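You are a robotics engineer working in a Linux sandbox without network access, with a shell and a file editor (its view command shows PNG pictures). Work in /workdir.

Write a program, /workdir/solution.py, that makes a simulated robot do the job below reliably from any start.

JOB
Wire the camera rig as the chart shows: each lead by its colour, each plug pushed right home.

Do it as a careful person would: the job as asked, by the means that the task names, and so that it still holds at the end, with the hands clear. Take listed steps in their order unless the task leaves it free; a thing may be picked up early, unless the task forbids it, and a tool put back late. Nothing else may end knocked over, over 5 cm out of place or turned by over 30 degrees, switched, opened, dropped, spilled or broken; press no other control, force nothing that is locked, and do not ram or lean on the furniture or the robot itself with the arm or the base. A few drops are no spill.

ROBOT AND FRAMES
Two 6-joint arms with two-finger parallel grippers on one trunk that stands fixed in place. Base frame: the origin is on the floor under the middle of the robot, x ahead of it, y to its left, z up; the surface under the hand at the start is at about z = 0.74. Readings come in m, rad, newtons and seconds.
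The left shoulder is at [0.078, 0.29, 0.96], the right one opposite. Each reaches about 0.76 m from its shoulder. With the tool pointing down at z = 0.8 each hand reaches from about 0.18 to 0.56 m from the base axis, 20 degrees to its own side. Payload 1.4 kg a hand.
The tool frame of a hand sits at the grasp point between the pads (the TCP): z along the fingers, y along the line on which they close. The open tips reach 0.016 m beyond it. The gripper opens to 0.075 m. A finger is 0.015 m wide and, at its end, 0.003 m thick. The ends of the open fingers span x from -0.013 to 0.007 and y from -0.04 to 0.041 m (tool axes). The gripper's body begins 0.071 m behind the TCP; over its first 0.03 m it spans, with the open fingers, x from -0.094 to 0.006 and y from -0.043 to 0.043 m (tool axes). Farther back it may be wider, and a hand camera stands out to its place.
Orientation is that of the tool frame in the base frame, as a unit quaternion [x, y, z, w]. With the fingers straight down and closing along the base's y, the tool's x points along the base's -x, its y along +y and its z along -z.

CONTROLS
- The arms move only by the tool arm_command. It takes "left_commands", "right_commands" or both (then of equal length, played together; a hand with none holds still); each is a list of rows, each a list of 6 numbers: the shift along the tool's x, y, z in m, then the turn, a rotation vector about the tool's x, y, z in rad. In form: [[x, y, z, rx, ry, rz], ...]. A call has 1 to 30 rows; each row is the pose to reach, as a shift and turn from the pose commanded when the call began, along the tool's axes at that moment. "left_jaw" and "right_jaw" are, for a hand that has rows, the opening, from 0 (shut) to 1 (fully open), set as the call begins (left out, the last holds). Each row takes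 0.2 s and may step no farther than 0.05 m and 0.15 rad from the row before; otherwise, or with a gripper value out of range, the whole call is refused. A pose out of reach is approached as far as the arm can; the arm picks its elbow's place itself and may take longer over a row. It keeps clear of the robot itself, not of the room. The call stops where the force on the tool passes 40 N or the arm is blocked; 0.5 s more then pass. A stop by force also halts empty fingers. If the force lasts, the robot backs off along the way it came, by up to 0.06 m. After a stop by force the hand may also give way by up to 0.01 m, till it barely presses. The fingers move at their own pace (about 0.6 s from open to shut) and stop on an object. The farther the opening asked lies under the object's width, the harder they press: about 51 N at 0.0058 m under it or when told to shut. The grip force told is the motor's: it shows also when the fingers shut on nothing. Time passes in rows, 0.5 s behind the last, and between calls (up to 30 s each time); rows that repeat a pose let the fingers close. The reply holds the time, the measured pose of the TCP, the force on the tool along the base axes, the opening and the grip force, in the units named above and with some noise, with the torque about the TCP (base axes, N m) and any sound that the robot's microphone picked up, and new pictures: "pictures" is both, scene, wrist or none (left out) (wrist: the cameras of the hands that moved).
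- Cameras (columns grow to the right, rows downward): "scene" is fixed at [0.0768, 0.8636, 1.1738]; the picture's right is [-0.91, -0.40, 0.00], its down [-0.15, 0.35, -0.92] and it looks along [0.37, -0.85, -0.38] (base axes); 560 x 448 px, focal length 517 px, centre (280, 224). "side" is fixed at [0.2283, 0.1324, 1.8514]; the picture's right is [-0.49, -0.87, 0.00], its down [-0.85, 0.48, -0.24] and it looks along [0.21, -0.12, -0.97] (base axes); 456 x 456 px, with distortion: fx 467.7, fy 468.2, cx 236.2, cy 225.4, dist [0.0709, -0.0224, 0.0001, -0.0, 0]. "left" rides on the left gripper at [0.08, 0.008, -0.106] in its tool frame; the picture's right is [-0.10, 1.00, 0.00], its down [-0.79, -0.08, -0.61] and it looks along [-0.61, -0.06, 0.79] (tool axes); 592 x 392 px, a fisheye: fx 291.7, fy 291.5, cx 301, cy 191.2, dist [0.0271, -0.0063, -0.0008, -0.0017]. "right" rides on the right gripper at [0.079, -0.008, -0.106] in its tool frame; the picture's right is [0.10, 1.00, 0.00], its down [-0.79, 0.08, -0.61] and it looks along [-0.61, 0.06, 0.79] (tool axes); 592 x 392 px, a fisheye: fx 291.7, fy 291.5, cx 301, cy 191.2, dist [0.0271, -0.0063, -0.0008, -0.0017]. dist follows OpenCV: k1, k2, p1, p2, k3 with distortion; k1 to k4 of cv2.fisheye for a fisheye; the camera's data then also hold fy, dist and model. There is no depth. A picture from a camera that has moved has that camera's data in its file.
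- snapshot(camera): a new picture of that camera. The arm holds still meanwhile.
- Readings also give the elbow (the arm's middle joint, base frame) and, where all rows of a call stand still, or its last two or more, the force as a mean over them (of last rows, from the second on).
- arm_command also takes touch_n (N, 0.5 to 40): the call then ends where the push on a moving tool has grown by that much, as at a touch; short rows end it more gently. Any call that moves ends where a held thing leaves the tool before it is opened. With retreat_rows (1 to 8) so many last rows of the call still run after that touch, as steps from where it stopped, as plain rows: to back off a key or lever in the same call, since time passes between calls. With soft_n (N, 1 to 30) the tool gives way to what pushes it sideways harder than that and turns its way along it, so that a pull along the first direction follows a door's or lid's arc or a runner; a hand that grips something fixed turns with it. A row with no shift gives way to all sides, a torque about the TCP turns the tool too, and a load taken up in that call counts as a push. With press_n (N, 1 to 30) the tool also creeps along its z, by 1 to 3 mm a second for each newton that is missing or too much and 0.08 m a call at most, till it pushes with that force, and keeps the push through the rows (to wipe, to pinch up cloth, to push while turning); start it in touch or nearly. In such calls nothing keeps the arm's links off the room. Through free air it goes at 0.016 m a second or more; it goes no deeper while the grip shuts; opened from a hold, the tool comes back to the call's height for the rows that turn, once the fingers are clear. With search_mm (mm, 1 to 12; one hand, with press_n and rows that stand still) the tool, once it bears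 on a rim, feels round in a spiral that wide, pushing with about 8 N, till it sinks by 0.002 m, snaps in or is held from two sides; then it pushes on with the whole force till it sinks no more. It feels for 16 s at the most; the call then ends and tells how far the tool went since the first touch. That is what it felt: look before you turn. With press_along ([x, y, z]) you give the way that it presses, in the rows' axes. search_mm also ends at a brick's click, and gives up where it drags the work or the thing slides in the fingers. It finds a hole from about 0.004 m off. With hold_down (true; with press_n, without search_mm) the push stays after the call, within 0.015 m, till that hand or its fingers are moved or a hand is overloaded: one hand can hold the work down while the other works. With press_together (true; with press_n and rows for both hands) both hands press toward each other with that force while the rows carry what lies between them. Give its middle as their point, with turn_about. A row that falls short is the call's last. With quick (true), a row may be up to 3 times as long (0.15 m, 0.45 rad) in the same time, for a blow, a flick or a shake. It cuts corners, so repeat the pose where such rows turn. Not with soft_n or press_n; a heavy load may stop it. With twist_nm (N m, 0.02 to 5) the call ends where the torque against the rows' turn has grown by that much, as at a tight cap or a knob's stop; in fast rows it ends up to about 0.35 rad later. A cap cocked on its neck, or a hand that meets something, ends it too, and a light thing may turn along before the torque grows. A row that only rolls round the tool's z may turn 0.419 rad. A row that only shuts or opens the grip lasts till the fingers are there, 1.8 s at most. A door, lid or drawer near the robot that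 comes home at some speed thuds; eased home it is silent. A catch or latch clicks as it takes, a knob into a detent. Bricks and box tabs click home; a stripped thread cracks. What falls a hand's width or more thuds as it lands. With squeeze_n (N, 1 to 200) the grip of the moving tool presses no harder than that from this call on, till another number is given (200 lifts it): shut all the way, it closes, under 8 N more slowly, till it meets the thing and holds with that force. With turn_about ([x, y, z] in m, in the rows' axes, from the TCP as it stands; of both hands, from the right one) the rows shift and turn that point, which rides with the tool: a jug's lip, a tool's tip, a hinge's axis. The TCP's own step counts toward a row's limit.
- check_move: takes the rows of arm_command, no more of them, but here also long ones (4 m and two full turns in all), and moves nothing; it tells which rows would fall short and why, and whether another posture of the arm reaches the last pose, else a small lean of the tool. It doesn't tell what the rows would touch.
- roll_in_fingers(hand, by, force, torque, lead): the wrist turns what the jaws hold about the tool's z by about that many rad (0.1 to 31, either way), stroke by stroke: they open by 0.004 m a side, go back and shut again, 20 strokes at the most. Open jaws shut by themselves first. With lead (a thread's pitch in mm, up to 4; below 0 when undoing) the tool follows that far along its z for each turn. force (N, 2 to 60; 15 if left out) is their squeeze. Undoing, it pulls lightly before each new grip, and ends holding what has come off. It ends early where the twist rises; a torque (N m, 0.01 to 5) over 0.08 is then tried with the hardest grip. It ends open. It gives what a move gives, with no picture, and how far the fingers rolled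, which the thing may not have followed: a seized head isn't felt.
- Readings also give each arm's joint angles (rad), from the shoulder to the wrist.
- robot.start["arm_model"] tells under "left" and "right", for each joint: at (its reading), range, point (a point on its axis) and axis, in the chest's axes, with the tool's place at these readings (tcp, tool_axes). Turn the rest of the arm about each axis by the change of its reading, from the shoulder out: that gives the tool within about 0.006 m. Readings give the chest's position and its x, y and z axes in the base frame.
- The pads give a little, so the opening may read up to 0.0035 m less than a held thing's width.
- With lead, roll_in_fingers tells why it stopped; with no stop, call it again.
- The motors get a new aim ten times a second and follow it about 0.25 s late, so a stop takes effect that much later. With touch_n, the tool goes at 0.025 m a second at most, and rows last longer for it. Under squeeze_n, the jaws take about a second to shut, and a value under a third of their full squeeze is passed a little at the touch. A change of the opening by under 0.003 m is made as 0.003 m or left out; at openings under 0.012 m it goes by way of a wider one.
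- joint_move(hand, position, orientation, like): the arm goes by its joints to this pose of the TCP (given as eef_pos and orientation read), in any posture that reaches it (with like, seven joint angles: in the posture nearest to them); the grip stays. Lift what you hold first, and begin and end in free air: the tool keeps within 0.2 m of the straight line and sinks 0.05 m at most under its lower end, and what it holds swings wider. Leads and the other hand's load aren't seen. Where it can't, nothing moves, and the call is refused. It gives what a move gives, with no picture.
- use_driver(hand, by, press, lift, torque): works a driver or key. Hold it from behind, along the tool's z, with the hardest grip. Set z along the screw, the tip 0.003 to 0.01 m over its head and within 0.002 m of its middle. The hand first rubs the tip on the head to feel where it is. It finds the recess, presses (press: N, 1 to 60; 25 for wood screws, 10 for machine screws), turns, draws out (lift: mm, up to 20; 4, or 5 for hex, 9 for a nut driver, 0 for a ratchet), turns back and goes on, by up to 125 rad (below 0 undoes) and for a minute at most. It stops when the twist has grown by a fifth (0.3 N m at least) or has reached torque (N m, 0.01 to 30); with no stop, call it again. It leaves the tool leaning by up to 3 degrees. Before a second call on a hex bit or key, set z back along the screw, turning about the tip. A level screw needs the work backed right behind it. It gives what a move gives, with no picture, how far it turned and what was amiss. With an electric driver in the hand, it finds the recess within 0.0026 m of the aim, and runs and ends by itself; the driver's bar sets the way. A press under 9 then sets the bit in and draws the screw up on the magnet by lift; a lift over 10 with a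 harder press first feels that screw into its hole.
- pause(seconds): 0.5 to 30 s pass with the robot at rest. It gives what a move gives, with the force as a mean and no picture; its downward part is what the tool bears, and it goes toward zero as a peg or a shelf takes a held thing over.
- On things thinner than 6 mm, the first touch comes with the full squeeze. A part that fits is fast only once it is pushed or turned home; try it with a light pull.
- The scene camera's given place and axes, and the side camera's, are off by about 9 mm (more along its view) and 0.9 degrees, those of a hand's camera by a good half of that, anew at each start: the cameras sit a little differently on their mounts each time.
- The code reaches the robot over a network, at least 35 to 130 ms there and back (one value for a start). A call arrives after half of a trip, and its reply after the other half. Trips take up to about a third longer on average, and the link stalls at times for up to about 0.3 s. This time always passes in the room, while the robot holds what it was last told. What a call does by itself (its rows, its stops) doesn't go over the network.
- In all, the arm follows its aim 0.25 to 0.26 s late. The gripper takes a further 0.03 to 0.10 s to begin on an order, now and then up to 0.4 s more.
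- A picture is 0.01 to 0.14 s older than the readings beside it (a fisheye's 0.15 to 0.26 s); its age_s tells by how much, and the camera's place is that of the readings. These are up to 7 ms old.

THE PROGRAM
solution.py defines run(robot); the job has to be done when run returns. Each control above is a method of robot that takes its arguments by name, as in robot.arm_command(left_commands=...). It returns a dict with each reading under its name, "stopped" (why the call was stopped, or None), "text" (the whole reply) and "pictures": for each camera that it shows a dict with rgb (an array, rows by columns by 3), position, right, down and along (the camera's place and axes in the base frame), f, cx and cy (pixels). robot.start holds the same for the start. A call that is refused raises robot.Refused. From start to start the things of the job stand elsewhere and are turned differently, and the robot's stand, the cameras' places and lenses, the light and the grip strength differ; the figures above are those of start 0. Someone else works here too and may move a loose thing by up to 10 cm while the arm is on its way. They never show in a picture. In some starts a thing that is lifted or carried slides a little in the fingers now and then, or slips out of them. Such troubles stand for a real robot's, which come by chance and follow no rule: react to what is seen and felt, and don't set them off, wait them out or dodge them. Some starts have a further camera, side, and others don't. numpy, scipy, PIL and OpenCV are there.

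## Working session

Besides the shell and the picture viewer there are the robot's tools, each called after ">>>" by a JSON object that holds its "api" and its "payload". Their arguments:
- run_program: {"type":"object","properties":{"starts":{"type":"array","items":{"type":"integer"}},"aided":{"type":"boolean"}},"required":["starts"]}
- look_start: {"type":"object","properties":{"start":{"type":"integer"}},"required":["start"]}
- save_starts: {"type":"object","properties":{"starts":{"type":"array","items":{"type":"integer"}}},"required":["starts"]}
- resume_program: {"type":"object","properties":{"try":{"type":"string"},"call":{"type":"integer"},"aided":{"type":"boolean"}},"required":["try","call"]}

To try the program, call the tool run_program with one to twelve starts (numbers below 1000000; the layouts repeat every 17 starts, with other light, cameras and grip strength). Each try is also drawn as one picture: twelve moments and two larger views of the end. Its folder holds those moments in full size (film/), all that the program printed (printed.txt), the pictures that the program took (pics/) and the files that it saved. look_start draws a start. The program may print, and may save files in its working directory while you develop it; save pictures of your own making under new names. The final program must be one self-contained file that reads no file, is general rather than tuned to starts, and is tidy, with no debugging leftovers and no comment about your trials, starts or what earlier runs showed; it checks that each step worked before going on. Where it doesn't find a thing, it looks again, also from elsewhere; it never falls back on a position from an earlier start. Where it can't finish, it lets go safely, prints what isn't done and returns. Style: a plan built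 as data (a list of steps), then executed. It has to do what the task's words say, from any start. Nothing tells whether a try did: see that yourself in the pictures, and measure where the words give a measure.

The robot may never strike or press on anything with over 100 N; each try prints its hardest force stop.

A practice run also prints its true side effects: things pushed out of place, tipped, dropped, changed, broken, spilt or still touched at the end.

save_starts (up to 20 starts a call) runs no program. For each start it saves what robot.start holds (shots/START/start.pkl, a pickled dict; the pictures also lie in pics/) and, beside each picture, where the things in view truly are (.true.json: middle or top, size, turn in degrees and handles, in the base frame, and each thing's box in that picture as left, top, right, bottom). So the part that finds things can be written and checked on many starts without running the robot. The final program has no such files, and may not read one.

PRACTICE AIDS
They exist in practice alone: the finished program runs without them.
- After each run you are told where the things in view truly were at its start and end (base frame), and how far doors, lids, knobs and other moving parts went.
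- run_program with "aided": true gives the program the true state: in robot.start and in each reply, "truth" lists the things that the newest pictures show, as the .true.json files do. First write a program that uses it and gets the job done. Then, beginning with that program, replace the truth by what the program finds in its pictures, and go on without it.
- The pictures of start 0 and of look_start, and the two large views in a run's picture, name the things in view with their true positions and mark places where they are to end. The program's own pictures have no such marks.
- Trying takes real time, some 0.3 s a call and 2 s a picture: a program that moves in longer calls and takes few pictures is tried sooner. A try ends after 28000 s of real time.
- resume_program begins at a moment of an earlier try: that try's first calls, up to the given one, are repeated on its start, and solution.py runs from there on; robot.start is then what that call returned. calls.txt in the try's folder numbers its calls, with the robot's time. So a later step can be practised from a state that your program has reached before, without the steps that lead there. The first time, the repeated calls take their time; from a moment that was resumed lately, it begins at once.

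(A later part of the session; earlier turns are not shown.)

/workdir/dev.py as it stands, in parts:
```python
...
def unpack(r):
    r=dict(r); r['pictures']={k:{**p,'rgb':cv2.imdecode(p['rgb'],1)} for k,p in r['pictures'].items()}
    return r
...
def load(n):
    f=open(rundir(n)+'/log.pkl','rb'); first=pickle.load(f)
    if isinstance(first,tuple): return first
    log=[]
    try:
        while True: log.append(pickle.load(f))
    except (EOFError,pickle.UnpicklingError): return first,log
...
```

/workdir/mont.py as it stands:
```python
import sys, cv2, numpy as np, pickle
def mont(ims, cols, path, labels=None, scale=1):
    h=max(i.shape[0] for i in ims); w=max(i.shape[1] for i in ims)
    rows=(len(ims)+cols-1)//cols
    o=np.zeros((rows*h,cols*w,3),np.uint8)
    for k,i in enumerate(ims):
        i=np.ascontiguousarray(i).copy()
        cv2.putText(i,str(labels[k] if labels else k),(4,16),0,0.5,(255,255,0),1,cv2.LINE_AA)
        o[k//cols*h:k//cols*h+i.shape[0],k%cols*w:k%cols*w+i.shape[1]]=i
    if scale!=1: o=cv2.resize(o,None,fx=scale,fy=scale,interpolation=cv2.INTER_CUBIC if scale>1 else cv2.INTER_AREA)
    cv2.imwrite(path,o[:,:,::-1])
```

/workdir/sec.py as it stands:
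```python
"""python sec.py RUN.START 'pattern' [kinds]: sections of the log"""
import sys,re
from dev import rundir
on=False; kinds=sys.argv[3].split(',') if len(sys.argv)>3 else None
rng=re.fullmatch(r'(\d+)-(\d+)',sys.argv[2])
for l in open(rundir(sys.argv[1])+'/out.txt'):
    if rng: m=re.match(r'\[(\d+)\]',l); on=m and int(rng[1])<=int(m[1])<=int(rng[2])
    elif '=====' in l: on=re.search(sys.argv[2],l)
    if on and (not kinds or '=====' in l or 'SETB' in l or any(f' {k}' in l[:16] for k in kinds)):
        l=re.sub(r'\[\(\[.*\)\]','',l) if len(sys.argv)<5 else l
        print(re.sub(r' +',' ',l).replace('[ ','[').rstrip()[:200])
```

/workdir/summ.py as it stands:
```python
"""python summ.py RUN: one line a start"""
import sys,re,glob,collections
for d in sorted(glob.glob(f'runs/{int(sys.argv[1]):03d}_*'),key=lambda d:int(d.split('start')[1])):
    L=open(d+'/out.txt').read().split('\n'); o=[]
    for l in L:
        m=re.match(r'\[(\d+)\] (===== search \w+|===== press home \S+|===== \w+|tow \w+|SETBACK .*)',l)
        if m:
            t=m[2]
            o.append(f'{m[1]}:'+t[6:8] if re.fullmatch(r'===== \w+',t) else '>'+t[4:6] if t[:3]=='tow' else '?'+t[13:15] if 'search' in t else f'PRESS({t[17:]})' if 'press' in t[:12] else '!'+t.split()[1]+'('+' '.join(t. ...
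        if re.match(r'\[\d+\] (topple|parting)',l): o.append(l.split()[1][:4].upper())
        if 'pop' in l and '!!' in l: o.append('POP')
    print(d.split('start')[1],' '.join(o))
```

>>> {"api": "run_program", "payload": {"starts": [128,129,125,130,123,127,131,135,119,120,124,145], "aided": true}}

```text
start 128: the program ran to its end; ended at 600 s after 252 calls; force stops 0; side effects: none; picture: runs/033_start128/film.png
truly, at the start (base frame, m): white lead middle [0.37, 0.228, 0.744]; white plug middle [0.472, 0.293, 0.747], turned -71.0 degrees; white plug middle [0.489, 0.246, 0.747], turned -70.0 degrees; red lead middle [0.387, 0.188, 0.743]; red plug middle [0.509, 0.192, 0.746], turned -103.0 degrees; red plug middle [0.493, 0.142, 0.746], turned -97.0 degrees; green lead middle [0.332, 0.078, 0.743]; green plug middle [0.449, 0.053, 0.746], turned -114.0 degrees; green plug middle [0.429, 0.008, 0.746], turned -114.0 degrees; yellow lead middle [0.285, -0.032, 0.743]; yellow plug middle [0.404, -0.053, 0.746], turned -112.0 degrees; yellow plug middle [0.386, -0.099, 0.746], turned -112.0 degrees; purple lead middle [0.371, -0.128, 0.743]; purple plug middle [0.491, -0.143, 0.746], turned -110.0 degrees; purple plug middle [0.474, -0.19, 0.746], turned -110.0 degrees; black lead middle [0.371, -0.327, 0.743]
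truly, at the end (base frame, m): white lead middle [0.419, 0.206, 0.764]; white plug middle [0.525, 0.285, 0.782], turned -90.0 degrees; white plug middle [0.525, 0.195, 0.781], turned -90.0 degrees; red lead middle [0.413, 0.097, 0.763]; red plug middle [0.523, 0.145, 0.781], turned -90.0 degrees; red plug middle [0.523, 0.021, 0.781], turned -90.0 degrees; green lead middle [0.416, 0.005, 0.762]; green plug middle [0.523, 0.095, 0.781], turned -90.0 degrees; green plug middle [0.523, -0.084, 0.781], turned -90.0 degrees; yellow lead middle [0.416, -0.11, 0.762]; yellow plug middle [0.525, -0.021, 0.781], turned -90.0 degrees; yellow plug middle [0.525, -0.198, 0.781], turned -90.0 degrees; purple lead middle [0.411, -0.187, 0.761]; purple plug middle [0.525, -0.126, 0.781], turned -90.0 degrees; purple plug middle [0.525, -0.243, 0.781], turned -90.0 degrees; black lead middle [0.409, -0.328, 0.76]
252 calls 0 setbacks; All plugs are in.

start 129: the program ran to its end; ended at 859 s after 360 calls; force stops 1, the hardest at 40 N; side effects: none; picture: runs/033_start129/film.png
truly, at the start (base frame, m): white lead middle [0.374, 0.473, 0.743]; white plug middle [0.494, 0.456, 0.747], turned -110.0 degrees; white plug middle [0.476, 0.409, 0.747], turned -110.0 degrees; red lead middle [0.402, 0.252, 0.744]; red plug middle [0.489, 0.333, 0.746], turned -59.0 degrees; red plug middle [0.515, 0.29, 0.746], turned -59.0 degrees; green lead middle [0.358, 0.193, 0.743]; green plug middle [0.474, 0.198, 0.746], turned -98.0 degrees; green plug middle [0.47, 0.151, 0.746], turned -100.0 degrees; yellow lead middle [0.367, 0.117, 0.743]; yellow plug middle [0.486, 0.095, 0.746], turned -113.0 degrees; yellow plug middle [0.467, 0.048, 0.746],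 turned -113.0 degrees; purple lead middle [0.262, -0.146, 0.743]; purple plug middle [0.372, -0.095, 0.746], turned -77.0 degrees; purple plug middle [0.383, -0.144, 0.746], turned -77.0 degrees; black lead middle [0.366, -0.226, 0.743]
truly, at the end (base frame, m): white lead middle [0.41, 0.339, 0.762]; white plug middle [0.525, 0.385, 0.781], turned -90.0 degrees; white plug middle [0.525, 0.295, 0.781], turned -90.0 degrees; red lead middle [0.414, 0.164, 0.763]; red plug middle [0.523, 0.245, 0.781], turned -90.0 degrees; red plug middle [0.523, 0.121, 0.781], turned -90.0 degrees; green lead middle [0.424, 0.098, 0.762]; green plug middle [0.523, 0.195, 0.781], turned -90.0 degrees; green plug middle [0.523, 0.016, 0.781], turned -90.0 degrees; yellow lead middle [0.416, -0.01, 0.761]; yellow plug middle [0.525, 0.078, 0.781], turned -89.0 degrees; yellow plug middle [0.525, -0.098, 0.781], turned -90.0 degrees; purple lead middle [0.411, -0.086, 0.761]; purple plug middle [0.525, -0.026, 0.781], turned -90.0 degrees; purple plug middle [0.525, -0.143, 0.781], turned -90.0 degrees; black lead middle [0.411, -0.216, 0.757]
360 calls 1 setbacks; All plugs are in.

start 125: the program ran to its end; ended at 982 s after 388 calls; force stops 0; side effects: none; picture: runs/033_start125/film.png
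truly, at the start (base frame, m): white lead middle [0.382, 0.366, 0.743]; white plug middle [0.503, 0.366, 0.747], turned -102.0 degrees; white plug middle [0.492, 0.317, 0.747], turned -102.0 degrees; red lead middle [0.363, 0.26, 0.743]; red plug middle [0.482, 0.25, 0.746], turned -107.0 degrees; red plug middle [0.467, 0.202, 0.746], turned -107.0 degrees; green lead middle [0.337, 0.05, 0.743]; green plug middle [0.431, 0.123, 0.746], turned -66.0 degrees; green plug middle [0.452, 0.078, 0.746], turned -65.0 degrees; yellow lead middle [0.279, 0.023, 0.746]; yellow plug middle [0.397, 0.013, 0.747], turned -106.0 degrees; yellow plug middle [0.385, -0.042, 0.746], turned -114.0 degrees; purple lead middle [0.382, -0.143, 0.747]; purple plug middle [0.472, -0.075, 0.747], turned 133.0 degrees; purple plug middle [0.497, -0.112, 0.746], turned 102.0 degrees; black lead middle [0.392, -0.214, 0.744]
truly, at the end (base frame, m): white lead middle [0.41, 0.339, 0.763]; white plug middle [0.525, 0.385, 0.782], turned -90.0 degrees; white plug middle [0.525, 0.295, 0.782], turned -90.0 degrees; red lead middle [0.411, 0.181, 0.763]; red plug middle [0.523, 0.245, 0.781], turned -90.0 degrees; red plug middle [0.523, 0.121, 0.781], turned -90.0 degrees; green lead middle [0.419, 0.087, 0.764]; green plug middle [0.523, 0.194, 0.782], turned -89.0 degrees; green plug middle [0.523, 0.016, 0.781], turned -90.0 degrees; yellow lead middle [0.424, -0.009, 0.763]; yellow plug middle [0.525, 0.079, 0.781], turned -90.0 degrees; yellow plug middle [0.525, -0.098, 0.781], turned -91.0 degrees; purple lead middle [0.424, -0.102, 0.767]; purple plug middle [0.525, -0.026, 0.781], turned 91.0 degrees; purple plug middle [0.525, -0.143, 0.781], turned 90.0 degrees; black lead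 middle [0.42, -0.19, 0.761]
388 calls 0 setbacks; All plugs are in.

start 130: the program ran to its end; ended at 914 s after 381 calls; force stops 1, the hardest at 40 N; side effects: none; picture: runs/033_start130/film.png
truly, at the start (base frame, m): white lead middle [0.32, 0.342, 0.744]; white plug middle [0.438, 0.364, 0.747], turned -91.0 degrees; white plug middle [0.438, 0.32, 0.747], turned -89.0 degrees; red lead middle [0.35, 0.287, 0.744]; red plug middle [0.467, 0.268, 0.746], turned -109.0 degrees; red plug middle [0.45, 0.222, 0.746], turned -111.0 degrees; green lead middle [0.353, 0.099, 0.743]; green plug middle [0.458, 0.155, 0.746], turned -74.0 degrees; green plug middle [0.471, 0.106, 0.746], turned -74.0 degrees; yellow lead middle [0.342, 0.013, 0.743]; yellow plug middle [0.462, 0.022, 0.746], turned -98.0 degrees; yellow plug middle [0.456, -0.028, 0.746], turned -98.0 degrees; purple lead middle [0.358, -0.085, 0.743]; purple plug middle [0.476, -0.115, 0.746], turned -116.0 degrees; purple plug middle [0.454, -0.16, 0.746], turned -116.0 degrees; black lead middle [0.362, -0.274, 0.743]
truly, at the end (base frame, m): white lead middle [0.41, 0.339, 0.762]; white plug middle [0.525, 0.385, 0.781], turned -90.0 degrees; white plug middle [0.525, 0.295, 0.782], turned -90.0 degrees; red lead middle [0.411, 0.183, 0.764]; red plug middle [0.523, 0.245, 0.782], turned -90.0 degrees; red plug middle [0.523, 0.121, 0.781], turned -91.0 degrees; green lead middle [0.416, 0.104, 0.763]; green plug middle [0.523, 0.195, 0.781], turned -90.0 degrees; green plug middle [0.523, 0.016, 0.781], turned -90.0 degrees; yellow lead middle [0.432, -0.012, 0.765]; yellow plug middle [0.525, -0.098, 0.781], turned -91.0 degrees; yellow plug middle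 [0.525, 0.078, 0.781], turned -89.0 degrees; purple lead middle [0.412, -0.073, 0.762]; purple plug middle [0.525, -0.026, 0.781], turned -90.0 degrees; purple plug middle [0.525, -0.143, 0.781], turned -90.0 degrees; black lead middle [0.409, -0.228, 0.761]
381 calls 2 setbacks; All plugs are in.

start 123: the program ran to its end; ended at 849 s after 339 calls; force stops 0; side effects: none; picture: runs/033_start123/film.png
truly, at the start (base frame, m): white lead middle [0.302, 0.376, 0.743]; white plug middle [0.422, 0.372, 0.747], turned -103.0 degrees; white plug middle [0.411, 0.324, 0.747], turned -105.0 degrees; red lead middle [0.355, 0.296, 0.743]; red plug middle [0.472, 0.271, 0.746], turned -115.0 degrees; red plug middle [0.451, 0.226, 0.746], turned -115.0 degrees; green lead middle [0.384, 0.157, 0.743]; green plug middle [0.503, 0.152, 0.746], turned -105.0 degrees; green plug middle [0.49, 0.103, 0.746], turned -105.0 degrees; yellow lead middle [0.377, -0.041, 0.743]; yellow plug middle [0.474, 0.031, 0.746], turned -65.0 degrees; yellow plug middle [0.496, -0.014, 0.746], turned -66.0 degrees; purple lead middle [0.308, -0.127, 0.745]; purple plug middle [0.428, -0.135, 0.746], turned 88.0 degrees; purple plug middle [0.409, -0.177, 0.747], turned 57.0 degrees; black lead middle [0.279, -0.226, 0.743]
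truly, at the end (base frame, m): white lead middle [0.41, 0.341, 0.762]; white plug middle [0.525, 0.385, 0.781], turned -90.0 degrees; white plug middle [0.525, 0.295, 0.782], turned -90.0 degrees; red lead middle [0.411, 0.182, 0.761]; red plug middle [0.523, 0.245, 0.781], turned -90.0 degrees; red plug middle [0.523, 0.121, 0.781], turned -90.0 degrees; green lead middle [0.416, 0.105, 0.762]; green plug middle [0.523, 0.195, 0.781], turned -90.0 degrees; green plug middle [0.523, 0.016, 0.781], turned -90.0 degrees; yellow lead middle [0.416, -0.013, 0.762]; yellow plug middle [0.525, 0.079, 0.781], turned -90.0 degrees; yellow plug middle [0.525, -0.098, 0.781], turned -90.0 degrees; purple lead middle [0.422, -0.084, 0.765]; purple plug middle [0.525, -0.026, 0.781], turned 90.0 degrees; purple plug middle [0.525, -0.143, 0.781], turned 90.0 degrees; black lead middle [0.409, -0.228, 0.761]
339 calls 0 setbacks; All plugs are in.

start 127: the program ran to its end; ended at 714 s after 291 calls; force stops 1, the hardest at 40 N; side effects: none; picture: runs/033_start127/film.png
truly, at the start (base frame, m): white lead middle [0.39, 0.445, 0.743]; white plug middle [0.511, 0.448, 0.747], turned -101.0 degrees; white plug middle [0.501, 0.399, 0.747], turned -101.0 degrees; red lead middle [0.303, 0.25, 0.744]; red plug middle [0.422, 0.28, 0.746], turned -85.0 degrees; red plug middle [0.416, 0.237, 0.746], turned -83.0 degrees; green lead middle [0.362, 0.211, 0.743]; green plug middle [0.48, 0.178, 0.746], turned -120.0 degrees; green plug middle [0.45, 0.136, 0.746], turned -108.0 degrees; yellow lead middle [0.327, 0.005, 0.744]; yellow plug middle [0.447, 0.042, 0.746], turned -82.0 degrees; yellow plug middle [0.442, -0.011, 0.746], turned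 -83.0 degrees; purple lead middle [0.315, -0.054, 0.744]; purple plug middle [0.433, -0.05, 0.746], turned -101.0 degrees; purple plug middle [0.429, -0.101, 0.746], turned -100.0 degrees; black lead middle [0.291, -0.33, 0.743]
truly, at the end (base frame, m): white lead middle [0.41, 0.339, 0.762]; white plug middle [0.525, 0.385, 0.781], turned -90.0 degrees; white plug middle [0.525, 0.295, 0.781], turned -90.0 degrees; red lead middle [0.411, 0.182, 0.763]; red plug middle [0.523, 0.245, 0.782], turned -90.0 degrees; red plug middle [0.523, 0.121, 0.781], turned -90.0 degrees; green lead middle [0.416, 0.105, 0.762]; green plug middle [0.523, 0.195, 0.781], turned -90.0 degrees; green plug middle [0.523, 0.016, 0.781], turned -90.0 degrees; yellow lead middle [0.416, -0.018, 0.764]; yellow plug middle [0.525, 0.079, 0.781], turned -90.0 degrees; yellow plug middle [0.525, -0.098, 0.781], turned -90.0 degrees; purple lead middle [0.419, -0.09, 0.763]; purple plug middle [0.525, -0.026, 0.781], turned -90.0 degrees; purple plug middle [0.525, -0.143, 0.781], turned -90.0 degrees; black lead middle [0.411, -0.245, 0.763]
291 calls 0 setbacks; All plugs are in.

start 131: the program ran to its end; ended at 739 s after 309 calls; force stops 0; side effects: none; picture: runs/033_start131/film.png
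truly, at the start (base frame, m): white lead middle [0.372, 0.363, 0.744]; white plug middle [0.463, 0.441, 0.747], turned -62.0 degrees; white plug middle [0.487, 0.397, 0.747], turned -62.0 degrees; red lead middle [0.39, 0.282, 0.743]; red plug middle [0.509, 0.282, 0.746], turned -102.0 degrees; red plug middle [0.498, 0.233, 0.746], turned -103.0 degrees; green lead middle [0.389, 0.105, 0.743]; green plug middle [0.502, 0.142, 0.746], turned -84.0 degrees; green plug middle [0.507, 0.093, 0.746], turned -84.0 degrees; yellow lead middle [0.326, -0.054, 0.743]; yellow plug middle [0.43, 0.008, 0.746], turned -71.0 degrees; yellow plug middle [0.446, -0.039, 0.746], turned -71.0 degrees; purple lead middle [0.307, -0.134, 0.743]; purple plug middle [0.422, -0.096, 0.746], turned -83.0 degrees; purple plug middle [0.428, -0.145, 0.746], turned -83.0 degrees; black lead middle [0.387, -0.27, 0.743]
truly, at the end (base frame, m): white lead middle [0.41, 0.34, 0.763]; white plug middle [0.525, 0.385, 0.782], turned -90.0 degrees; white plug middle [0.525, 0.295, 0.781], turned -90.0 degrees; red lead middle [0.411, 0.183, 0.763]; red plug middle [0.523, 0.245, 0.782], turned -90.0 degrees; red plug middle [0.523, 0.121, 0.781], turned -90.0 degrees; green lead middle [0.416, 0.105, 0.762]; green plug middle [0.523, 0.195, 0.781], turned -90.0 degrees; green plug middle [0.523, 0.016, 0.781], turned -90.0 degrees; yellow lead middle [0.416, -0.01, 0.761]; yellow plug middle [0.525, 0.079, 0.781], turned -90.0 degrees; yellow plug middle [0.525, -0.098, 0.781], turned -90.0 degrees; purple lead middle [0.411, -0.085, 0.761]; purple plug middle [0.525, -0.026, 0.781], turned -90.0 degrees; purple plug middle [0.525, -0.143, 0.781], turned -90.0 degrees; black lead middle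 [0.409, -0.219, 0.762]
309 calls 0 setbacks; All plugs are in.

start 135: the program ran to its end; ended at 696 s after 292 calls; force stops 0; side effects: none; picture: runs/033_start135/film.png
truly, at the start (base frame, m): white lead middle [0.331, 0.316, 0.743]; white plug middle [0.433, 0.381, 0.747], turned -69.0 degrees; white plug middle [0.45, 0.334, 0.747], turned -69.0 degrees; red lead middle [0.377, 0.245, 0.743]; red plug middle [0.494, 0.267, 0.746], turned -92.0 degrees; red plug middle [0.492, 0.217, 0.746], turned -92.0 degrees; green lead middle [0.352, 0.07, 0.745]; green plug middle [0.438, 0.155, 0.746], turned -58.0 degrees; green plug middle [0.461, 0.112, 0.746], turned -58.0 degrees; yellow lead middle [0.391, 0.048, 0.744]; yellow plug middle [0.508, 0.02, 0.746], turned -116.0 degrees; yellow plug middle [0.488, -0.025, 0.746], turned -115.0 degrees; purple lead middle [0.321, -0.034, 0.744]; purple plug middle [0.431, -0.083, 0.746], turned -123.0 degrees; purple plug middle [0.406, -0.121, 0.746], turned -125.0 degrees; black lead middle [0.325, -0.143, 0.743]
truly, at the end (base frame, m): white lead middle [0.41, 0.339, 0.762]; white plug middle [0.525, 0.385, 0.781], turned -90.0 degrees; white plug middle [0.525, 0.295, 0.781], turned -90.0 degrees; red lead middle [0.411, 0.182, 0.762]; red plug middle [0.523, 0.245, 0.781], turned -90.0 degrees; red plug middle [0.523, 0.121, 0.781], turned -90.0 degrees; green lead middle [0.416, 0.105, 0.761]; green plug middle [0.523, 0.195, 0.781], turned -90.0 degrees; green plug middle [0.523, 0.016, 0.78], turned -90.0 degrees; yellow lead middle [0.416, -0.009, 0.763]; yellow plug middle [0.525, 0.079, 0.781], turned -90.0 degrees; yellow plug middle [0.525, -0.098, 0.781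], turned -90.0 degrees; purple lead middle [0.411, -0.086, 0.761]; purple plug middle [0.525, -0.026, 0.78], turned -90.0 degrees; purple plug middle [0.525, -0.143, 0.781], turned -90.0 degrees; black lead middle [0.409, -0.228, 0.76]
292 calls 0 setbacks; All plugs are in.

start 119: the program ran to its end; ended at 684 s after 289 calls; force stops 0; side effects: none; picture: runs/033_start119/film.png
truly, at the start (base frame, m): white lead middle [0.351, 0.457, 0.743]; white plug middle [0.471, 0.444, 0.747], turned -108.0 degrees; white plug middle [0.456, 0.397, 0.747], turned -108.0 degrees; red lead middle [0.331, 0.251, 0.743]; red plug middle [0.441, 0.293, 0.746], turned -80.0 degrees; red plug middle [0.45, 0.243, 0.746], turned -80.0 degrees; green lead middle [0.268, 0.178, 0.743]; green plug middle [0.388, 0.183, 0.746], turned -98.0 degrees; green plug middle [0.379, 0.135, 0.746], turned -101.0 degrees; yellow lead middle [0.364, 0.003, 0.744]; yellow plug middle [0.484, 0.027, 0.746], turned -90.0 degrees; yellow plug middle [0.48, -0.022, 0.746], turned -91.0 degrees; purple lead middle [0.342, -0.049, 0.744]; purple plug middle [0.461, -0.072, 0.746], turned -108.0 degrees; purple plug middle [0.441, -0.117, 0.746], turned -114.0 degrees; black lead middle [0.289, -0.21, 0.743]
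truly, at the end (base frame, m): white lead middle [0.41, 0.34, 0.762]; white plug middle [0.525, 0.385, 0.782], turned -90.0 degrees; white plug middle [0.525, 0.295, 0.78], turned -90.0 degrees; red lead middle [0.411, 0.182, 0.762]; red plug middle [0.523, 0.245, 0.781], turned -90.0 degrees; red plug middle [0.523, 0.121, 0.78], turned -90.0 degrees; green lead middle [0.416, 0.105, 0.762]; green plug middle [0.523, 0.195, 0.781], turned -90.0 degrees; green plug middle [0.523, 0.016, 0.781], turned -90.0 degrees; yellow lead middle [0.416, -0.011, 0.761]; yellow plug middle [0.525, 0.079, 0.781], turned -89.0 degrees; yellow plug middle [0.525, -0.098, 0.781], turned -90.0 degrees; purple lead middle [0.411, -0.083, 0.762]; purple plug middle [0.525, -0.026, 0.781], turned -90.0 degrees; purple plug middle [0.525, -0.143, 0.781], turned -90.0 degrees; black lead middle [0.409, -0.228, 0.761]
289 calls 0 setbacks; All plugs are in.

start 120: the program ran to its end; ended at 1293 s after 484 calls; force stops 0; side effects: none; picture: runs/033_start120/film.png
truly, at the start (base frame, m): white lead middle [0.356, 0.372, 0.743]; white plug middle [0.468, 0.418, 0.747], turned -79.0 degrees; white plug middle [0.477, 0.369, 0.747], turned -79.0 degrees; red lead middle [0.296, 0.201, 0.743]; red plug middle [0.409, 0.24, 0.746], turned -83.0 degrees; red plug middle [0.415, 0.19, 0.746], turned -83.0 degrees; green lead middle [0.4, 0.06, 0.743]; green plug middle [0.485, 0.144, 0.746], turned -58.0 degrees; green plug middle [0.512, 0.101, 0.746], turned -58.0 degrees; yellow lead middle [0.381, 0.009, 0.746]; yellow plug middle [0.501, 0.019, 0.746], turned -98.0 degrees; yellow plug middle [0.494, -0.031, 0.746], turned -98.0 degrees; purple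 lead middle [0.248, -0.063, 0.743]; purple plug middle [0.354, -0.005, 0.746], turned -73.0 degrees; purple plug middle [0.369, -0.052, 0.746], turned -73.0 degrees; black lead middle [0.398, -0.204, 0.743]
truly, at the end (base frame, m): white lead middle [0.41, 0.339, 0.762]; white plug middle [0.525, 0.385, 0.781], turned -90.0 degrees; white plug middle [0.525, 0.295, 0.782], turned -90.0 degrees; red lead middle [0.411, 0.183, 0.762]; red plug middle [0.523, 0.245, 0.781], turned -90.0 degrees; red plug middle [0.523, 0.121, 0.781], turned -90.0 degrees; green lead middle [0.416, 0.105, 0.762]; green plug middle [0.523, 0.195, 0.781], turned -90.0 degrees; green plug middle [0.523, 0.016, 0.781], turned -90.0 degrees; yellow lead middle [0.416, -0.01, 0.762]; yellow plug middle [0.525, 0.079, 0.781], turned -90.0 degrees; yellow plug middle [0.525, -0.098, 0.781], turned -90.0 degrees; purple lead middle [0.411, -0.085, 0.761]; purple plug middle [0.525, -0.027, 0.781], turned -89.0 degrees; purple plug middle [0.525, -0.143, 0.781], turned -90.0 degrees; black lead middle [0.409, -0.228, 0.761]
484 calls 11 setbacks; All plugs are in.

start 124: the program ran to its end; ended at 781 s after 318 calls; force stops 0; side effects: none; picture: runs/033_start124/film.png
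truly, at the start (base frame, m): white lead middle [0.332, 0.391, 0.743]; white plug middle [0.446, 0.351, 0.747], turned -121.0 degrees; white plug middle [0.42, 0.308, 0.747], turned -121.0 degrees; red lead middle [0.382, 0.144, 0.745]; red plug middle [0.459, 0.237, 0.746], turned -52.0 degrees; red plug middle [0.487, 0.195, 0.746], turned -52.0 degrees; green lead middle [0.358, 0.105, 0.743]; green plug middle [0.479, 0.1, 0.746], turned -101.0 degrees; green plug middle [0.465, 0.068, 0.746], turned -93.0 degrees; yellow lead middle [0.305, -0.049, 0.743]; yellow plug middle [0.411, 0.011, 0.746], turned -72.0 degrees; yellow plug middle [0.426, -0.037, 0.746], turned -72.0 degrees; purple lead middle [0.394, -0.079, 0.743]; purple plug middle [0.511, -0.036, 0.746], turned -95.0 degrees; purple plug middle [0.507, -0.086, 0.746], turned -95.0 degrees; black lead middle [0.313, -0.25, 0.743]
truly, at the end (base frame, m): white lead middle [0.41, 0.338, 0.76]; white plug middle [0.525, 0.385, 0.78], turned -89.0 degrees; white plug middle [0.525, 0.295, 0.781], turned -90.0 degrees; red lead middle [0.411, 0.182, 0.762]; red plug middle [0.523, 0.245, 0.781], turned -90.0 degrees; red plug middle [0.523, 0.121, 0.781], turned -90.0 degrees; green lead middle [0.416, 0.105, 0.762]; green plug middle [0.523, 0.195, 0.781], turned -90.0 degrees; green plug middle [0.523, 0.016, 0.781], turned -90.0 degrees; yellow lead middle [0.416, -0.012, 0.762]; yellow plug middle [0.525, 0.078, 0.781], turned -89.0 degrees; yellow plug middle [0.525, -0.098, 0.781], turned -90.0 degrees; purple lead middle [0.413, -0.1, 0.761]; purple plug middle [0.525, -0.026, 0.78], turned -90.0 degrees; purple plug middle [0.525, -0.143, 0.781], turned -90.0 degrees; black lead middle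 [0.409, -0.229, 0.76]
318 calls 0 setbacks; All plugs are in.

start 145: the program ran to its end; ended at 1292 s after 492 calls; force stops 0; side effects: none; picture: runs/033_start145/film.png
truly, at the start (base frame, m): white lead middle [0.37, 0.228, 0.744]; white plug middle [0.472, 0.293, 0.747], turned -71.0 degrees; white plug middle [0.489, 0.246, 0.747], turned -70.0 degrees; red lead middle [0.387, 0.188, 0.743]; red plug middle [0.509, 0.192, 0.746], turned -103.0 degrees; red plug middle [0.493, 0.142, 0.746], turned -97.0 degrees; green lead middle [0.332, 0.078, 0.743]; green plug middle [0.449, 0.053, 0.746], turned -114.0 degrees; green plug middle [0.429, 0.008, 0.746], turned -114.0 degrees; yellow lead middle [0.285, -0.032, 0.743]; yellow plug middle [0.404, -0.053, 0.746], turned -112.0 degrees; yellow plug middle [0.386, -0.099, 0.746], turned -112.0 degrees; purple lead middle [0.371, -0.128, 0.743]; purple plug middle [0.491, -0.143, 0.746], turned -110.0 degrees; purple plug middle [0.474, -0.19, 0.746], turned -110.0 degrees; black lead middle [0.371, -0.327, 0.743]
truly, at the end (base frame, m): white lead middle [0.379, 0.204, 0.744]; white plug middle [0.471, 0.292, 0.747], turned -62.0 degrees; white plug middle [0.487, 0.237, 0.747], turned -51.0 degrees; red lead middle [0.41, 0.112, 0.755]; red plug middle [0.514, 0.193, 0.746], turned -93.0 degrees; red plug middle [0.523, 0.021, 0.781], turned -90.0 degrees; green lead middle [0.416, 0.005, 0.762]; green plug middle [0.523, 0.095, 0.781], turned -90.0 degrees; green plug middle [0.523, -0.084, 0.781], turned -90.0 degrees; yellow lead middle [0.416, -0.11, 0.762]; yellow plug middle [0.525, -0.021, 0.781], turned -90.0 degrees; yellow plug middle [0.525, -0.198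, 0.781], turned -90.0 degrees; purple lead middle [0.411, -0.185, 0.761]; purple plug middle [0.525, -0.126, 0.781], turned -90.0 degrees; purple plug middle [0.525, -0.243, 0.781], turned -90.0 degrees; black lead middle [0.371, -0.323, 0.743]
492 calls 8 setbacks; Not plugged in: LAMP/POWER, SUPPLY/LAMP, SUPPLY/TRIGGER, TRIGGER/POWER, RECORDER/CAM A, RECORDER/LAN, NETWORK/LAN
```

```bash
cd /workdir; python summ.py 33 | cut -c1-900; python sec.py 33.145 1-75 | cut -c1-220
```

```text
119 20:or 34:or 48:bl 62:bl 79:pu >ye 92:pu >ye 103:pu 120:pu >ye 133:pu 149:ye 166:ye 181:gr 195:gr 215:re 229:re 246:wh 262:wh
120 ?bl 26:or 46:or >or 57:or 71:bl 85:bl >bl 96:bl 111:pu >ye 123:pu >ye 136:pu 151:pu >ye 162:pu 181:ye >gr 192:ye >gr 203:ye >ye !pick(the plug) 212:ye >ye !pick(the plug) 221:ye >ye !pick(the plug) 230:ye >ye !pick(the plug) 239:ye >ye !pick(the plug) 248:ye >ye !pick(the plug) 257:ye >ye !pick(the plug) 266:ye >ye !pick(the plug) 275:ye >ye !pick(the plug) 284:ye >ye !pick(the plug) 293:ye >ye !pick(the plug) 302:ye >ye 315:ye 330:ye >ye 341:gr >re 352:gr >ye PART 364:gr 380:gr 396:re 412:re 428:wh 446:wh 463:ye
123 20:or 34:or 48:bl >pu 59:bl 73:bl 90:pu >ye 103:pu >ye 114:pu 132:pu >pu 144:pu >ye 157:pu >pu 168:pu 184:ye >gr 195:ye 211:ye 225:gr >re 237:gr 251:gr >gr 262:gr 276:re 290:re 304:wh 319:wh
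124 20:or 34:or 48:bl 62:bl 79:pu >ye 92:pu >ye 103:pu 119:pu 138:ye >gr 149:ye >gr 160:ye >gr 171:ye 191:ye 205:gr >re 216:gr >re 227:gr 241:gr 255:re 269:re 283:wh 298:wh
125 20:or 34:or >bl 45:or 59:bl 73:bl >bl 84:bl 98:pu >ye 109:pu 123:pu 138:ye >gr 149:ye >gr 160:ye 176:ye >gr 189:ye >gr 200:ye >ye 211:ye >gr 222:ye >ye 233:ye >gr 244:ye >ye 255:ye 273:gr >re 284:gr >re 295:gr 310:gr 324:re 338:re 352:wh 367:wh
127 20:or 34:or >bl 45:or >or 56:or 71:bl 85:bl 102:pu >ye 113:pu 127:pu 143:ye 163:ye 177:gr >re 189:gr 203:gr 217:re 231:re 245:wh >wh 256:wh 271:wh
128 19:or 33:or 47:bl 61:bl 76:pu 90:pu 104:ye 120:ye 136:gr 152:gr 166:re 180:re >wh 192:re >re 203:re 217:wh 232:wh
129 20:or >bl 31:or 45:or 60:bl 80:bl >pu 91:bl >pu 102:bl >pu 114:bl >pu 126:bl >bl 137:bl >pu 149:bl 163:pu 180:pu 196:ye 213:ye 227:gr 241:gr 255:re >re !pick(the plug) 265:re >re 276:re >re 287:re 301:re 321:wh 340:wh
130 20:or >bl 31:or >or 42:or 56:or 70:bl >pu 81:bl >bl !pick(plug alone) 89:bl >bl 100:bl 114:bl 128:pu >ye 141:pu >ye 152:pu 167:pu >ye PART 180:pu 200:ye 220:ye !pick(the plug) 230:ye >ye 241:ye 256:gr >re 267:gr 281:gr 295:re 309:re >wh 320:re >re 331:re 345:wh 361:wh
131 20:or >bl 31:or 45:or 59:bl 73:bl >pu PART 84:bl 101:pu >ye 114:pu >ye 125:pu 139:pu 154:ye >gr 165:ye >gr 176:ye 192:ye 207:gr 221:gr 235:re 249:re >re 260:re 274:wh 289:wh
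135 20:or 34:or 48:bl 69:bl 83:pu >ye 96:pu >ye 107:pu 122:pu 139:ye >gr 150:ye 170:ye 188:gr >re 199:gr 213:gr 228:re 242:re 256:wh 272:wh
145 ?or ?bl ?pu ?gr 76:or !approach(it was) ?wh ?or 106:or !approach(it was) 111:or >ye ?ye 123:or !approach(it was) 128:or >ye 139:or >or !pick(plug alone) 147:or >or !pick(the hand) 153:or !approach(it was) 159:or >or 170:or >or 181:or !approach(it was) 186:or >ye 198:or >or 209:or !approach(it was) 214:or >or 225:or >or ?bl 261:pu >pu 273:pu >pu 285:pu >pu 296:pu ?pu 316:pu >ye 327:pu >ye PART 338:pu >ye 349:pu >ye ?pu 361:pu >pu 372:pu >pu 383:ye >pu 395:pu 410:ye 427:ye 444:gr 461:gr 477:re
[4] rig left mount [5.2 -1.5 -0.3 -0.4 -0.1 -0.1] 0.92 20 [554.3 -102.1 793.8 -0.0 0.0 0.7]
[5] cal 18 [0.5 0.5 2.1 -0.3 0.1 -0.0]
[6] cal 38 [4.7 3.8 -1.5 1.4 0.5 -0.1]
[7] note 28 [0.0 -0.6 0.7 0.2 -0.4 0.5] pu(-34,-46,-22 s1.19 c0.00 v0.00 t9) pu(-52,-93,-21 s1.10 c0.00 v0.00 t22) ye(-140,-1,-22 s1.33 c0.09 v0.00 t16) ye(-122,45,-22 s1.28 c0.12 v0.00 t18) gr(-96,10
[8] note 20 [0.7 -1.2 1.0 -0.5 -0.2 0.3] ye(-140,1,-23 s1.24 c0.15 v0.00 t22) ye(-122,46,-23 s1.24 c0.14 v0.00 t22) gr(-75,149,-24 s1.13 c0.00 v0.00 t22) gr(-96,104,-25 s1.27 c0.00 v0.00 t22) wh(-53,4
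[9] note 14 [1.6 -0.6 1.5 -0.5 -0.2 0.3] gr(-75,151,-23 s1.27 c0.00 v0.00 t22) gr(-96,106,-25 s1.28 c0.00 v0.00 t22) re(-13,289,-13 s1.17 c0.08 v0.00 t22) re(-30,242,-7 s1.36 c0.11 v0.00 t22) wh(-31,3
[13] rig right mount [1.1 -8.4 -8.3 -0.7 0.6 0.1] 0.92 34 [546.7 -109.0 790.7 0.0 0.0 -1.3]
[14] cal 4 [0.0 0.0 0.0 0.0 0.0 0.0]
[15] cal 32 [1.6 -1.3 1.5 -0.1 0.0 0.1]
[16] note 36 [-0.3 1.1 1.4 -0.3 -0.2 -0.5] ye(-122,42,-21 s1.07 c0.00 v0.00 t2) ye(-140,-4,-21 s1.13 c0.13 v0.00 t15)
[17] note 31 [0.5 2.2 2.8 1.1 0.2 -0.3]
[18] note 21 [1.0 0.4 0.3 0.8 -0.1 -0.4]
[19] note 9 [-0.7 0.1 0.5 0.5 0.0 -0.2]
[19] ===== search orange
[20] note 18 [0.4 0.2 -1.3 0.2 -0.1 0.1]
[21] note 23 [0.3 -1.1 0.0 -0.3 -0.1 0.2] or(-131,-324,-10 s1.08 c0.00 v0.02 t11)
[22] note 11 [-0.7 -0.0 0.1 0.4 0.1 -0.3]
[23] note 29 [0.4 -0.4 0.1 -0.6 -0.3 0.4]
[24] note 13 [-0.5 1.2 -1.8 0.8 0.1 -0.4]
[25] note 22 [1.1 0.3 -0.9 0.1 -0.3 0.2]
[26] note 22 [0.2 -0.9 0.1 -0.3 -0.2 0.0]
[27] note 14 [-0.7 0.1 -1.6 0.4 0.1 -0.2]
[28] note 30 [0.4 0.3 1.0 -0.7 -0.3 0.1]
[29] note 10 [-0.7 1.3 -1.9 0.6 0.2 -0.1]
[30] note 0 [0.0 0.0 0.0 0.0 0.0 0.0]
[31] note 0 [0.0 0.0 0.0 0.0 0.0 0.0]
[32] note 0 [0.0 0.0 0.0 0.0 0.0 0.0]
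[33] note 0 [0.0 0.0 0.0 0.0 0.0 0.0]
[34] note 0 [0.0 0.0 0.0 0.0 0.0 0.0]
[35] note 26 [1.0 -0.7 -0.1 0.1 -0.4 -0.2]
[36] note 23 [0.4 -0.8 0.5 -0.4 -0.1 0.2]
[37] note 15 [-0.4 1.0 -1.0 0.6 0.1 -0.2] or(-131,-324,-9 s1.12 c0.00 v0.00 t5)
[38] note 33 [0.8 -0.7 1.4 -0.8 -0.2 0.1]
[39] note 11 [-0.6 1.8 -1.4 0.7 0.1 -0.3]
[40] seat LAMP/POWER 35 [3.8 0.0 0.1 -0.0 -0.2 -0.3] 0.07 0.0 [3.8 -6.8 -2.2 -1.1 0.3 3.2]
[40] seat SUPPLY/LAMP 35 [3.8 -0.1 0.1 -0.0 0.2 0.1] 0.08 0.0 [3.8 -7.1 3.1 -1.5 -0.1 -0.8]
[40] seat SUPPLY/TRIGGER 35 [-2.5 -0.3 -0.1 -0.0 -1.7 1.6] 0.19 0.0 [-2.5 -2.8 -0.7 -1.7 -2.9 -2.1]
[41] seat TRIGGER/POWER 53 [-2.8 0.1 0.0 0.0 -0.1 -0.4] 0.17 0.0 [-2.6 -2.8 -3.0 -3.0 -1.8 -0.3]
[41] seat TRIGGER/SYNC B 53 [3.1 -1.3 0.1 0.0 0.2 19.9] 0.04 0.0 [0.0 -6.2 -0.7 -1.1 -1.1 3.1]
[41] seat TRIGGER/SYNC A 53 [2.5 -1.4 0.1 0.0 0.1 20.1] 0.03 0.0 [0.0 -6.4 -0.8 -0.8 -0.9 2.5]
[41] seat CAMERA B/SYNC 53 [-2.3 1.4 -0.0 0.0 -0.1 -20.0] 0.01 0.0 [0.0 -5.4 -2.3 -1.6 -0.9 -0.8]
[43] seat CAMERA B/DATA 46 [-2.1 0.1 -0.1 -0.0 -0.2 -0.0] 0.13 0.0 [-2.1 -2.3 -2.0 -3.0 -1.5 -1.0]
[43] seat CAMERA A/SYNC 46 [0.1 -1.3 0.0 0.0 0.1 20.0] 0.02 0.0 [0.0 -7.1 0.2 -0.9 -0.8 0.1]
[43] seat CAMERA A/DATA 46 [0.5 -1.4 0.0 0.0 0.1 20.1] 0.03 0.0 [0.0 -6.2 -1.0 -1.0 -0.9 0.5]
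[43] seat RECORDER/CAM B 46 [-1.6 0.0 -0.0 -0.0 -0.1 -0.0] 0.01 0.0 [-1.6 -3.0 -0.3 -1.3 -1.7 -0.4]
[44] seat RECORDER/CAM A 31 [-6.3 0.0 -0.0 -0.1 -0.0 0.1] 0.11 0.0 [0.0 -6.3 0.5 -6.3 -0.9 -0.4]
[44] seat RECORDER/LAN 31 [-8.4 -0.0 0.0 -0.3 -0.3 -0.0] 0.2 1.0 [3.4 -8.4]
[44] seat NETWORK/LAN 31 [3.4 0.1 0.1 -0.0 0.7 -0.4] 0.17 0.0 [3.4 -8.4]
[44] ===== search black
[46] note 28 [0.8 0.2 -0.3 0.2 -0.5 -0.1]
[47] note 33 [0.3 0.0 -0.2 -0.4 -0.2 0.0] ye(-140,-5,-21 s1.05 c0.05 v0.00 t4)
[48] note 21 [-0.0 0.6 -0.3 0.5 -0.1 -0.3]
[49] note 35 [0.6 0.1 -0.8 -0.8 -0.2 0.2] ye(-140,-4,-21 s1.17 c0.14 v0.00 t16)
[50] note 13 [-0.2 1.1 0.4 0.6 -0.1 -0.1]
[51] note 25 [-0.7 -0.6 -0.7 -0.1 0.1 0.0]
[52] note 39 [-0.3 -0.8 -0.0 -0.2 -0.1 0.0] pu(-51,-93,-19 s0.99 c0.00 v0.00 t13)
[53] note 22 [-0.1 -0.2 -0.7 0.4 0.0 -0.1]
[54] note 29 [0.2 -0.5 0.2 -0.6 -0.2 0.1] pu(-34,-46,-20 s1.12 c0.00 v0.00 t15) pu(-51,-93,-20 s1.10 c0.00 v0.00 t10) ye(-122,42,-21 s1.12 c0.00 v0.00 t5)
[55] note 17 [-0.2 1.2 -0.8 0.6 -0.0 -0.1]
[56] note 0 [0.0 0.0 0.0 0.0 0.0 0.0]
[57] note 11 [1.1 -0.1 0.1 -0.0 -0.8 0.2]
[58] note 0 [0.0 0.0 0.0 0.0 0.0 0.0]
[59] note 11 [0.3 -0.7 -0.2 -0.1 -0.2 0.0]
[60] note 0 [0.0 0.0 0.0 0.0 0.0 0.0]
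[61] note 27 [-1.7 0.8 -0.8 0.3 0.4 0.0]
[62] note 42 [0.0 -0.3 -0.3 -0.2 0.0 0.1]
[63] note 21 [-0.0 0.2 -0.1 0.3 0.0 -0.1]
[64] note 31 [-0.1 0.3 -0.0 -0.7 0.0 0.2] pu(-51,-93,-19 s1.02 c0.00 v0.00 t13) ye(-122,42,-20 s1.15 c0.00 v0.00 t7) ye(-141,-4,-21 s1.18 c0.36 v0.00 t1)
[65] note 19 [-0.2 0.8 -0.1 0.6 -0.1 -0.3]
[66] seat LAMP/POWER 35 [4.9 0.2 0.1 0.0 0.8 0.4] 0.09 0.0 [4.9 -6.9 1.3 -1.1 3.5 -5.2]
[66] seat SUPPLY/LAMP 35 [3.8 -0.2 0.1 0.0 0.2 0.1] 0.07 0.0 [3.8 -6.9 3.5 -2.6 -0.8 0.1]
[66] seat SUPPLY/TRIGGER 35 [-2.6 -0.0 -0.1 -0.0 0.8 -0.7] 0.15 0.0 [-2.6 -2.8 -0.2 -1.4 -3.1 -2.1]
[67] seat TRIGGER/POWER 53 [-2.6 0.1 -0.1 -0.0 0.1 0.0] 0.18 0.0 [-2.6 -2.8 -2.9 -3.0 -1.7 -0.1]
[67] seat TRIGGER/SYNC B 53 [4.3 -0.1 0.1 -0.0 0.2 0.0] 0.06 0.0 [4.3 -6.5 -0.5 -1.0 -0.9 -0.3]
[67] seat TRIGGER/SYNC A 53 [4.0 -0.1 0.1 0.0 0.2 0.0] 0.03 0.0 [4.0 -6.5 -2.2 -0.3 -1.0 0.5]
[67] seat CAMERA B/SYNC 53 [-2.5 1.4 -0.0 0.0 -0.1 -20.0] 0.02 0.0 [0.0 -5.3 -2.5 -3.7 -0.9 -0.8]
[69] seat CAMERA B/DATA 46 [-2.1 0.1 -0.1 -0.0 -0.2 -0.1] 0.14 0.0 [-2.1 -2.3 -2.7 -2.8 -1.9 -1.4]
[69] seat CAMERA A/SYNC 46 [1.2 1.6 0.0 -0.0 0.2 -20.6] 0.03 0.0 [0.0 -7.0 1.2 0.2 -0.6 0.2]
[69] seat CAMERA A/DATA 46 [0.2 -0.0 0.0 0.0 0.0 0.1] 0.01 0.0 [0.2 -6.5 -1.7 -0.9 -0.9 -0.4]
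[69] seat RECORDER/CAM B 46 [-0.9 1.4 -0.0 0.0 -0.0 -20.0] 0.02 0.0 [-1.8 -6.0 -0.9 -1.6 -1.9 -1.6]
[70] seat RECORDER/CAM A 31 [-6.3 0.0 -0.0 0.0 -0.0 -0.1] 0.11 0.0 [-0.3 -6.3 1.8 -3.0 -1.6 -0.3]
[70] seat RECORDER/LAN 31 [-8.7 0.1 -0.1 -0.3 0.0 -0.3] 0.23 1.0 [-0.1 -8.7]
[70] seat NETWORK/LAN 31 [3.6 0.6 0.2 -0.0 1.2 -0.8] 0.18 0.0 [3.6 -8.9]
[70] ===== search purple
[72] note 34 [0.7 0.5 -0.3 -0.2 -0.5 -0.0] ye(-140,-4,-21 s1.12 c0.16 v0.00 t16)
[73] note 37 [0.2 0.0 -0.8 -0.3 -0.1 -0.0] pu(-34,-47,-20 s1.11 c0.00 v0.00 t22) pu(-52,-94,-21 s1.07 c0.00 v0.00 t22) ye(-122,43,-21 s1.14 c0.00 v0.00 t19) ye(-140,-4,-21 s1.17 c0.11 v0.00 t13)
[73] ===== search green
[75] note 39 [0.4 0.4 -2.8 0.8 -0.4 -0.0] bl(-68,-195,180 s1.13 c0.00 v0.00 t0) pu(-51,-93,-21 s1.11 c0.00 v0.00 t22) pu(-34,-47,-22 s1.19 c0.00 v0.00 t9) ye(-140,-2,-22 s1.36 c0.10 v0.00 t14) ye(-122
```

```bash
cd /workdir && python - <<'E'
from dev import *
from mont import mont
st,log=load('33.145'); ims=[];lab=[]
for c in (7,8,16,17,18,19,21,37,52):
    for p in unpack(log[c-1][2])['pictures'].values():
        ims.append(np.rot90(p['rgb'],2)); lab.append(c)
mont(ims,3,'v/a.png',lab,0.85)
E
```

```text
(no output)
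```

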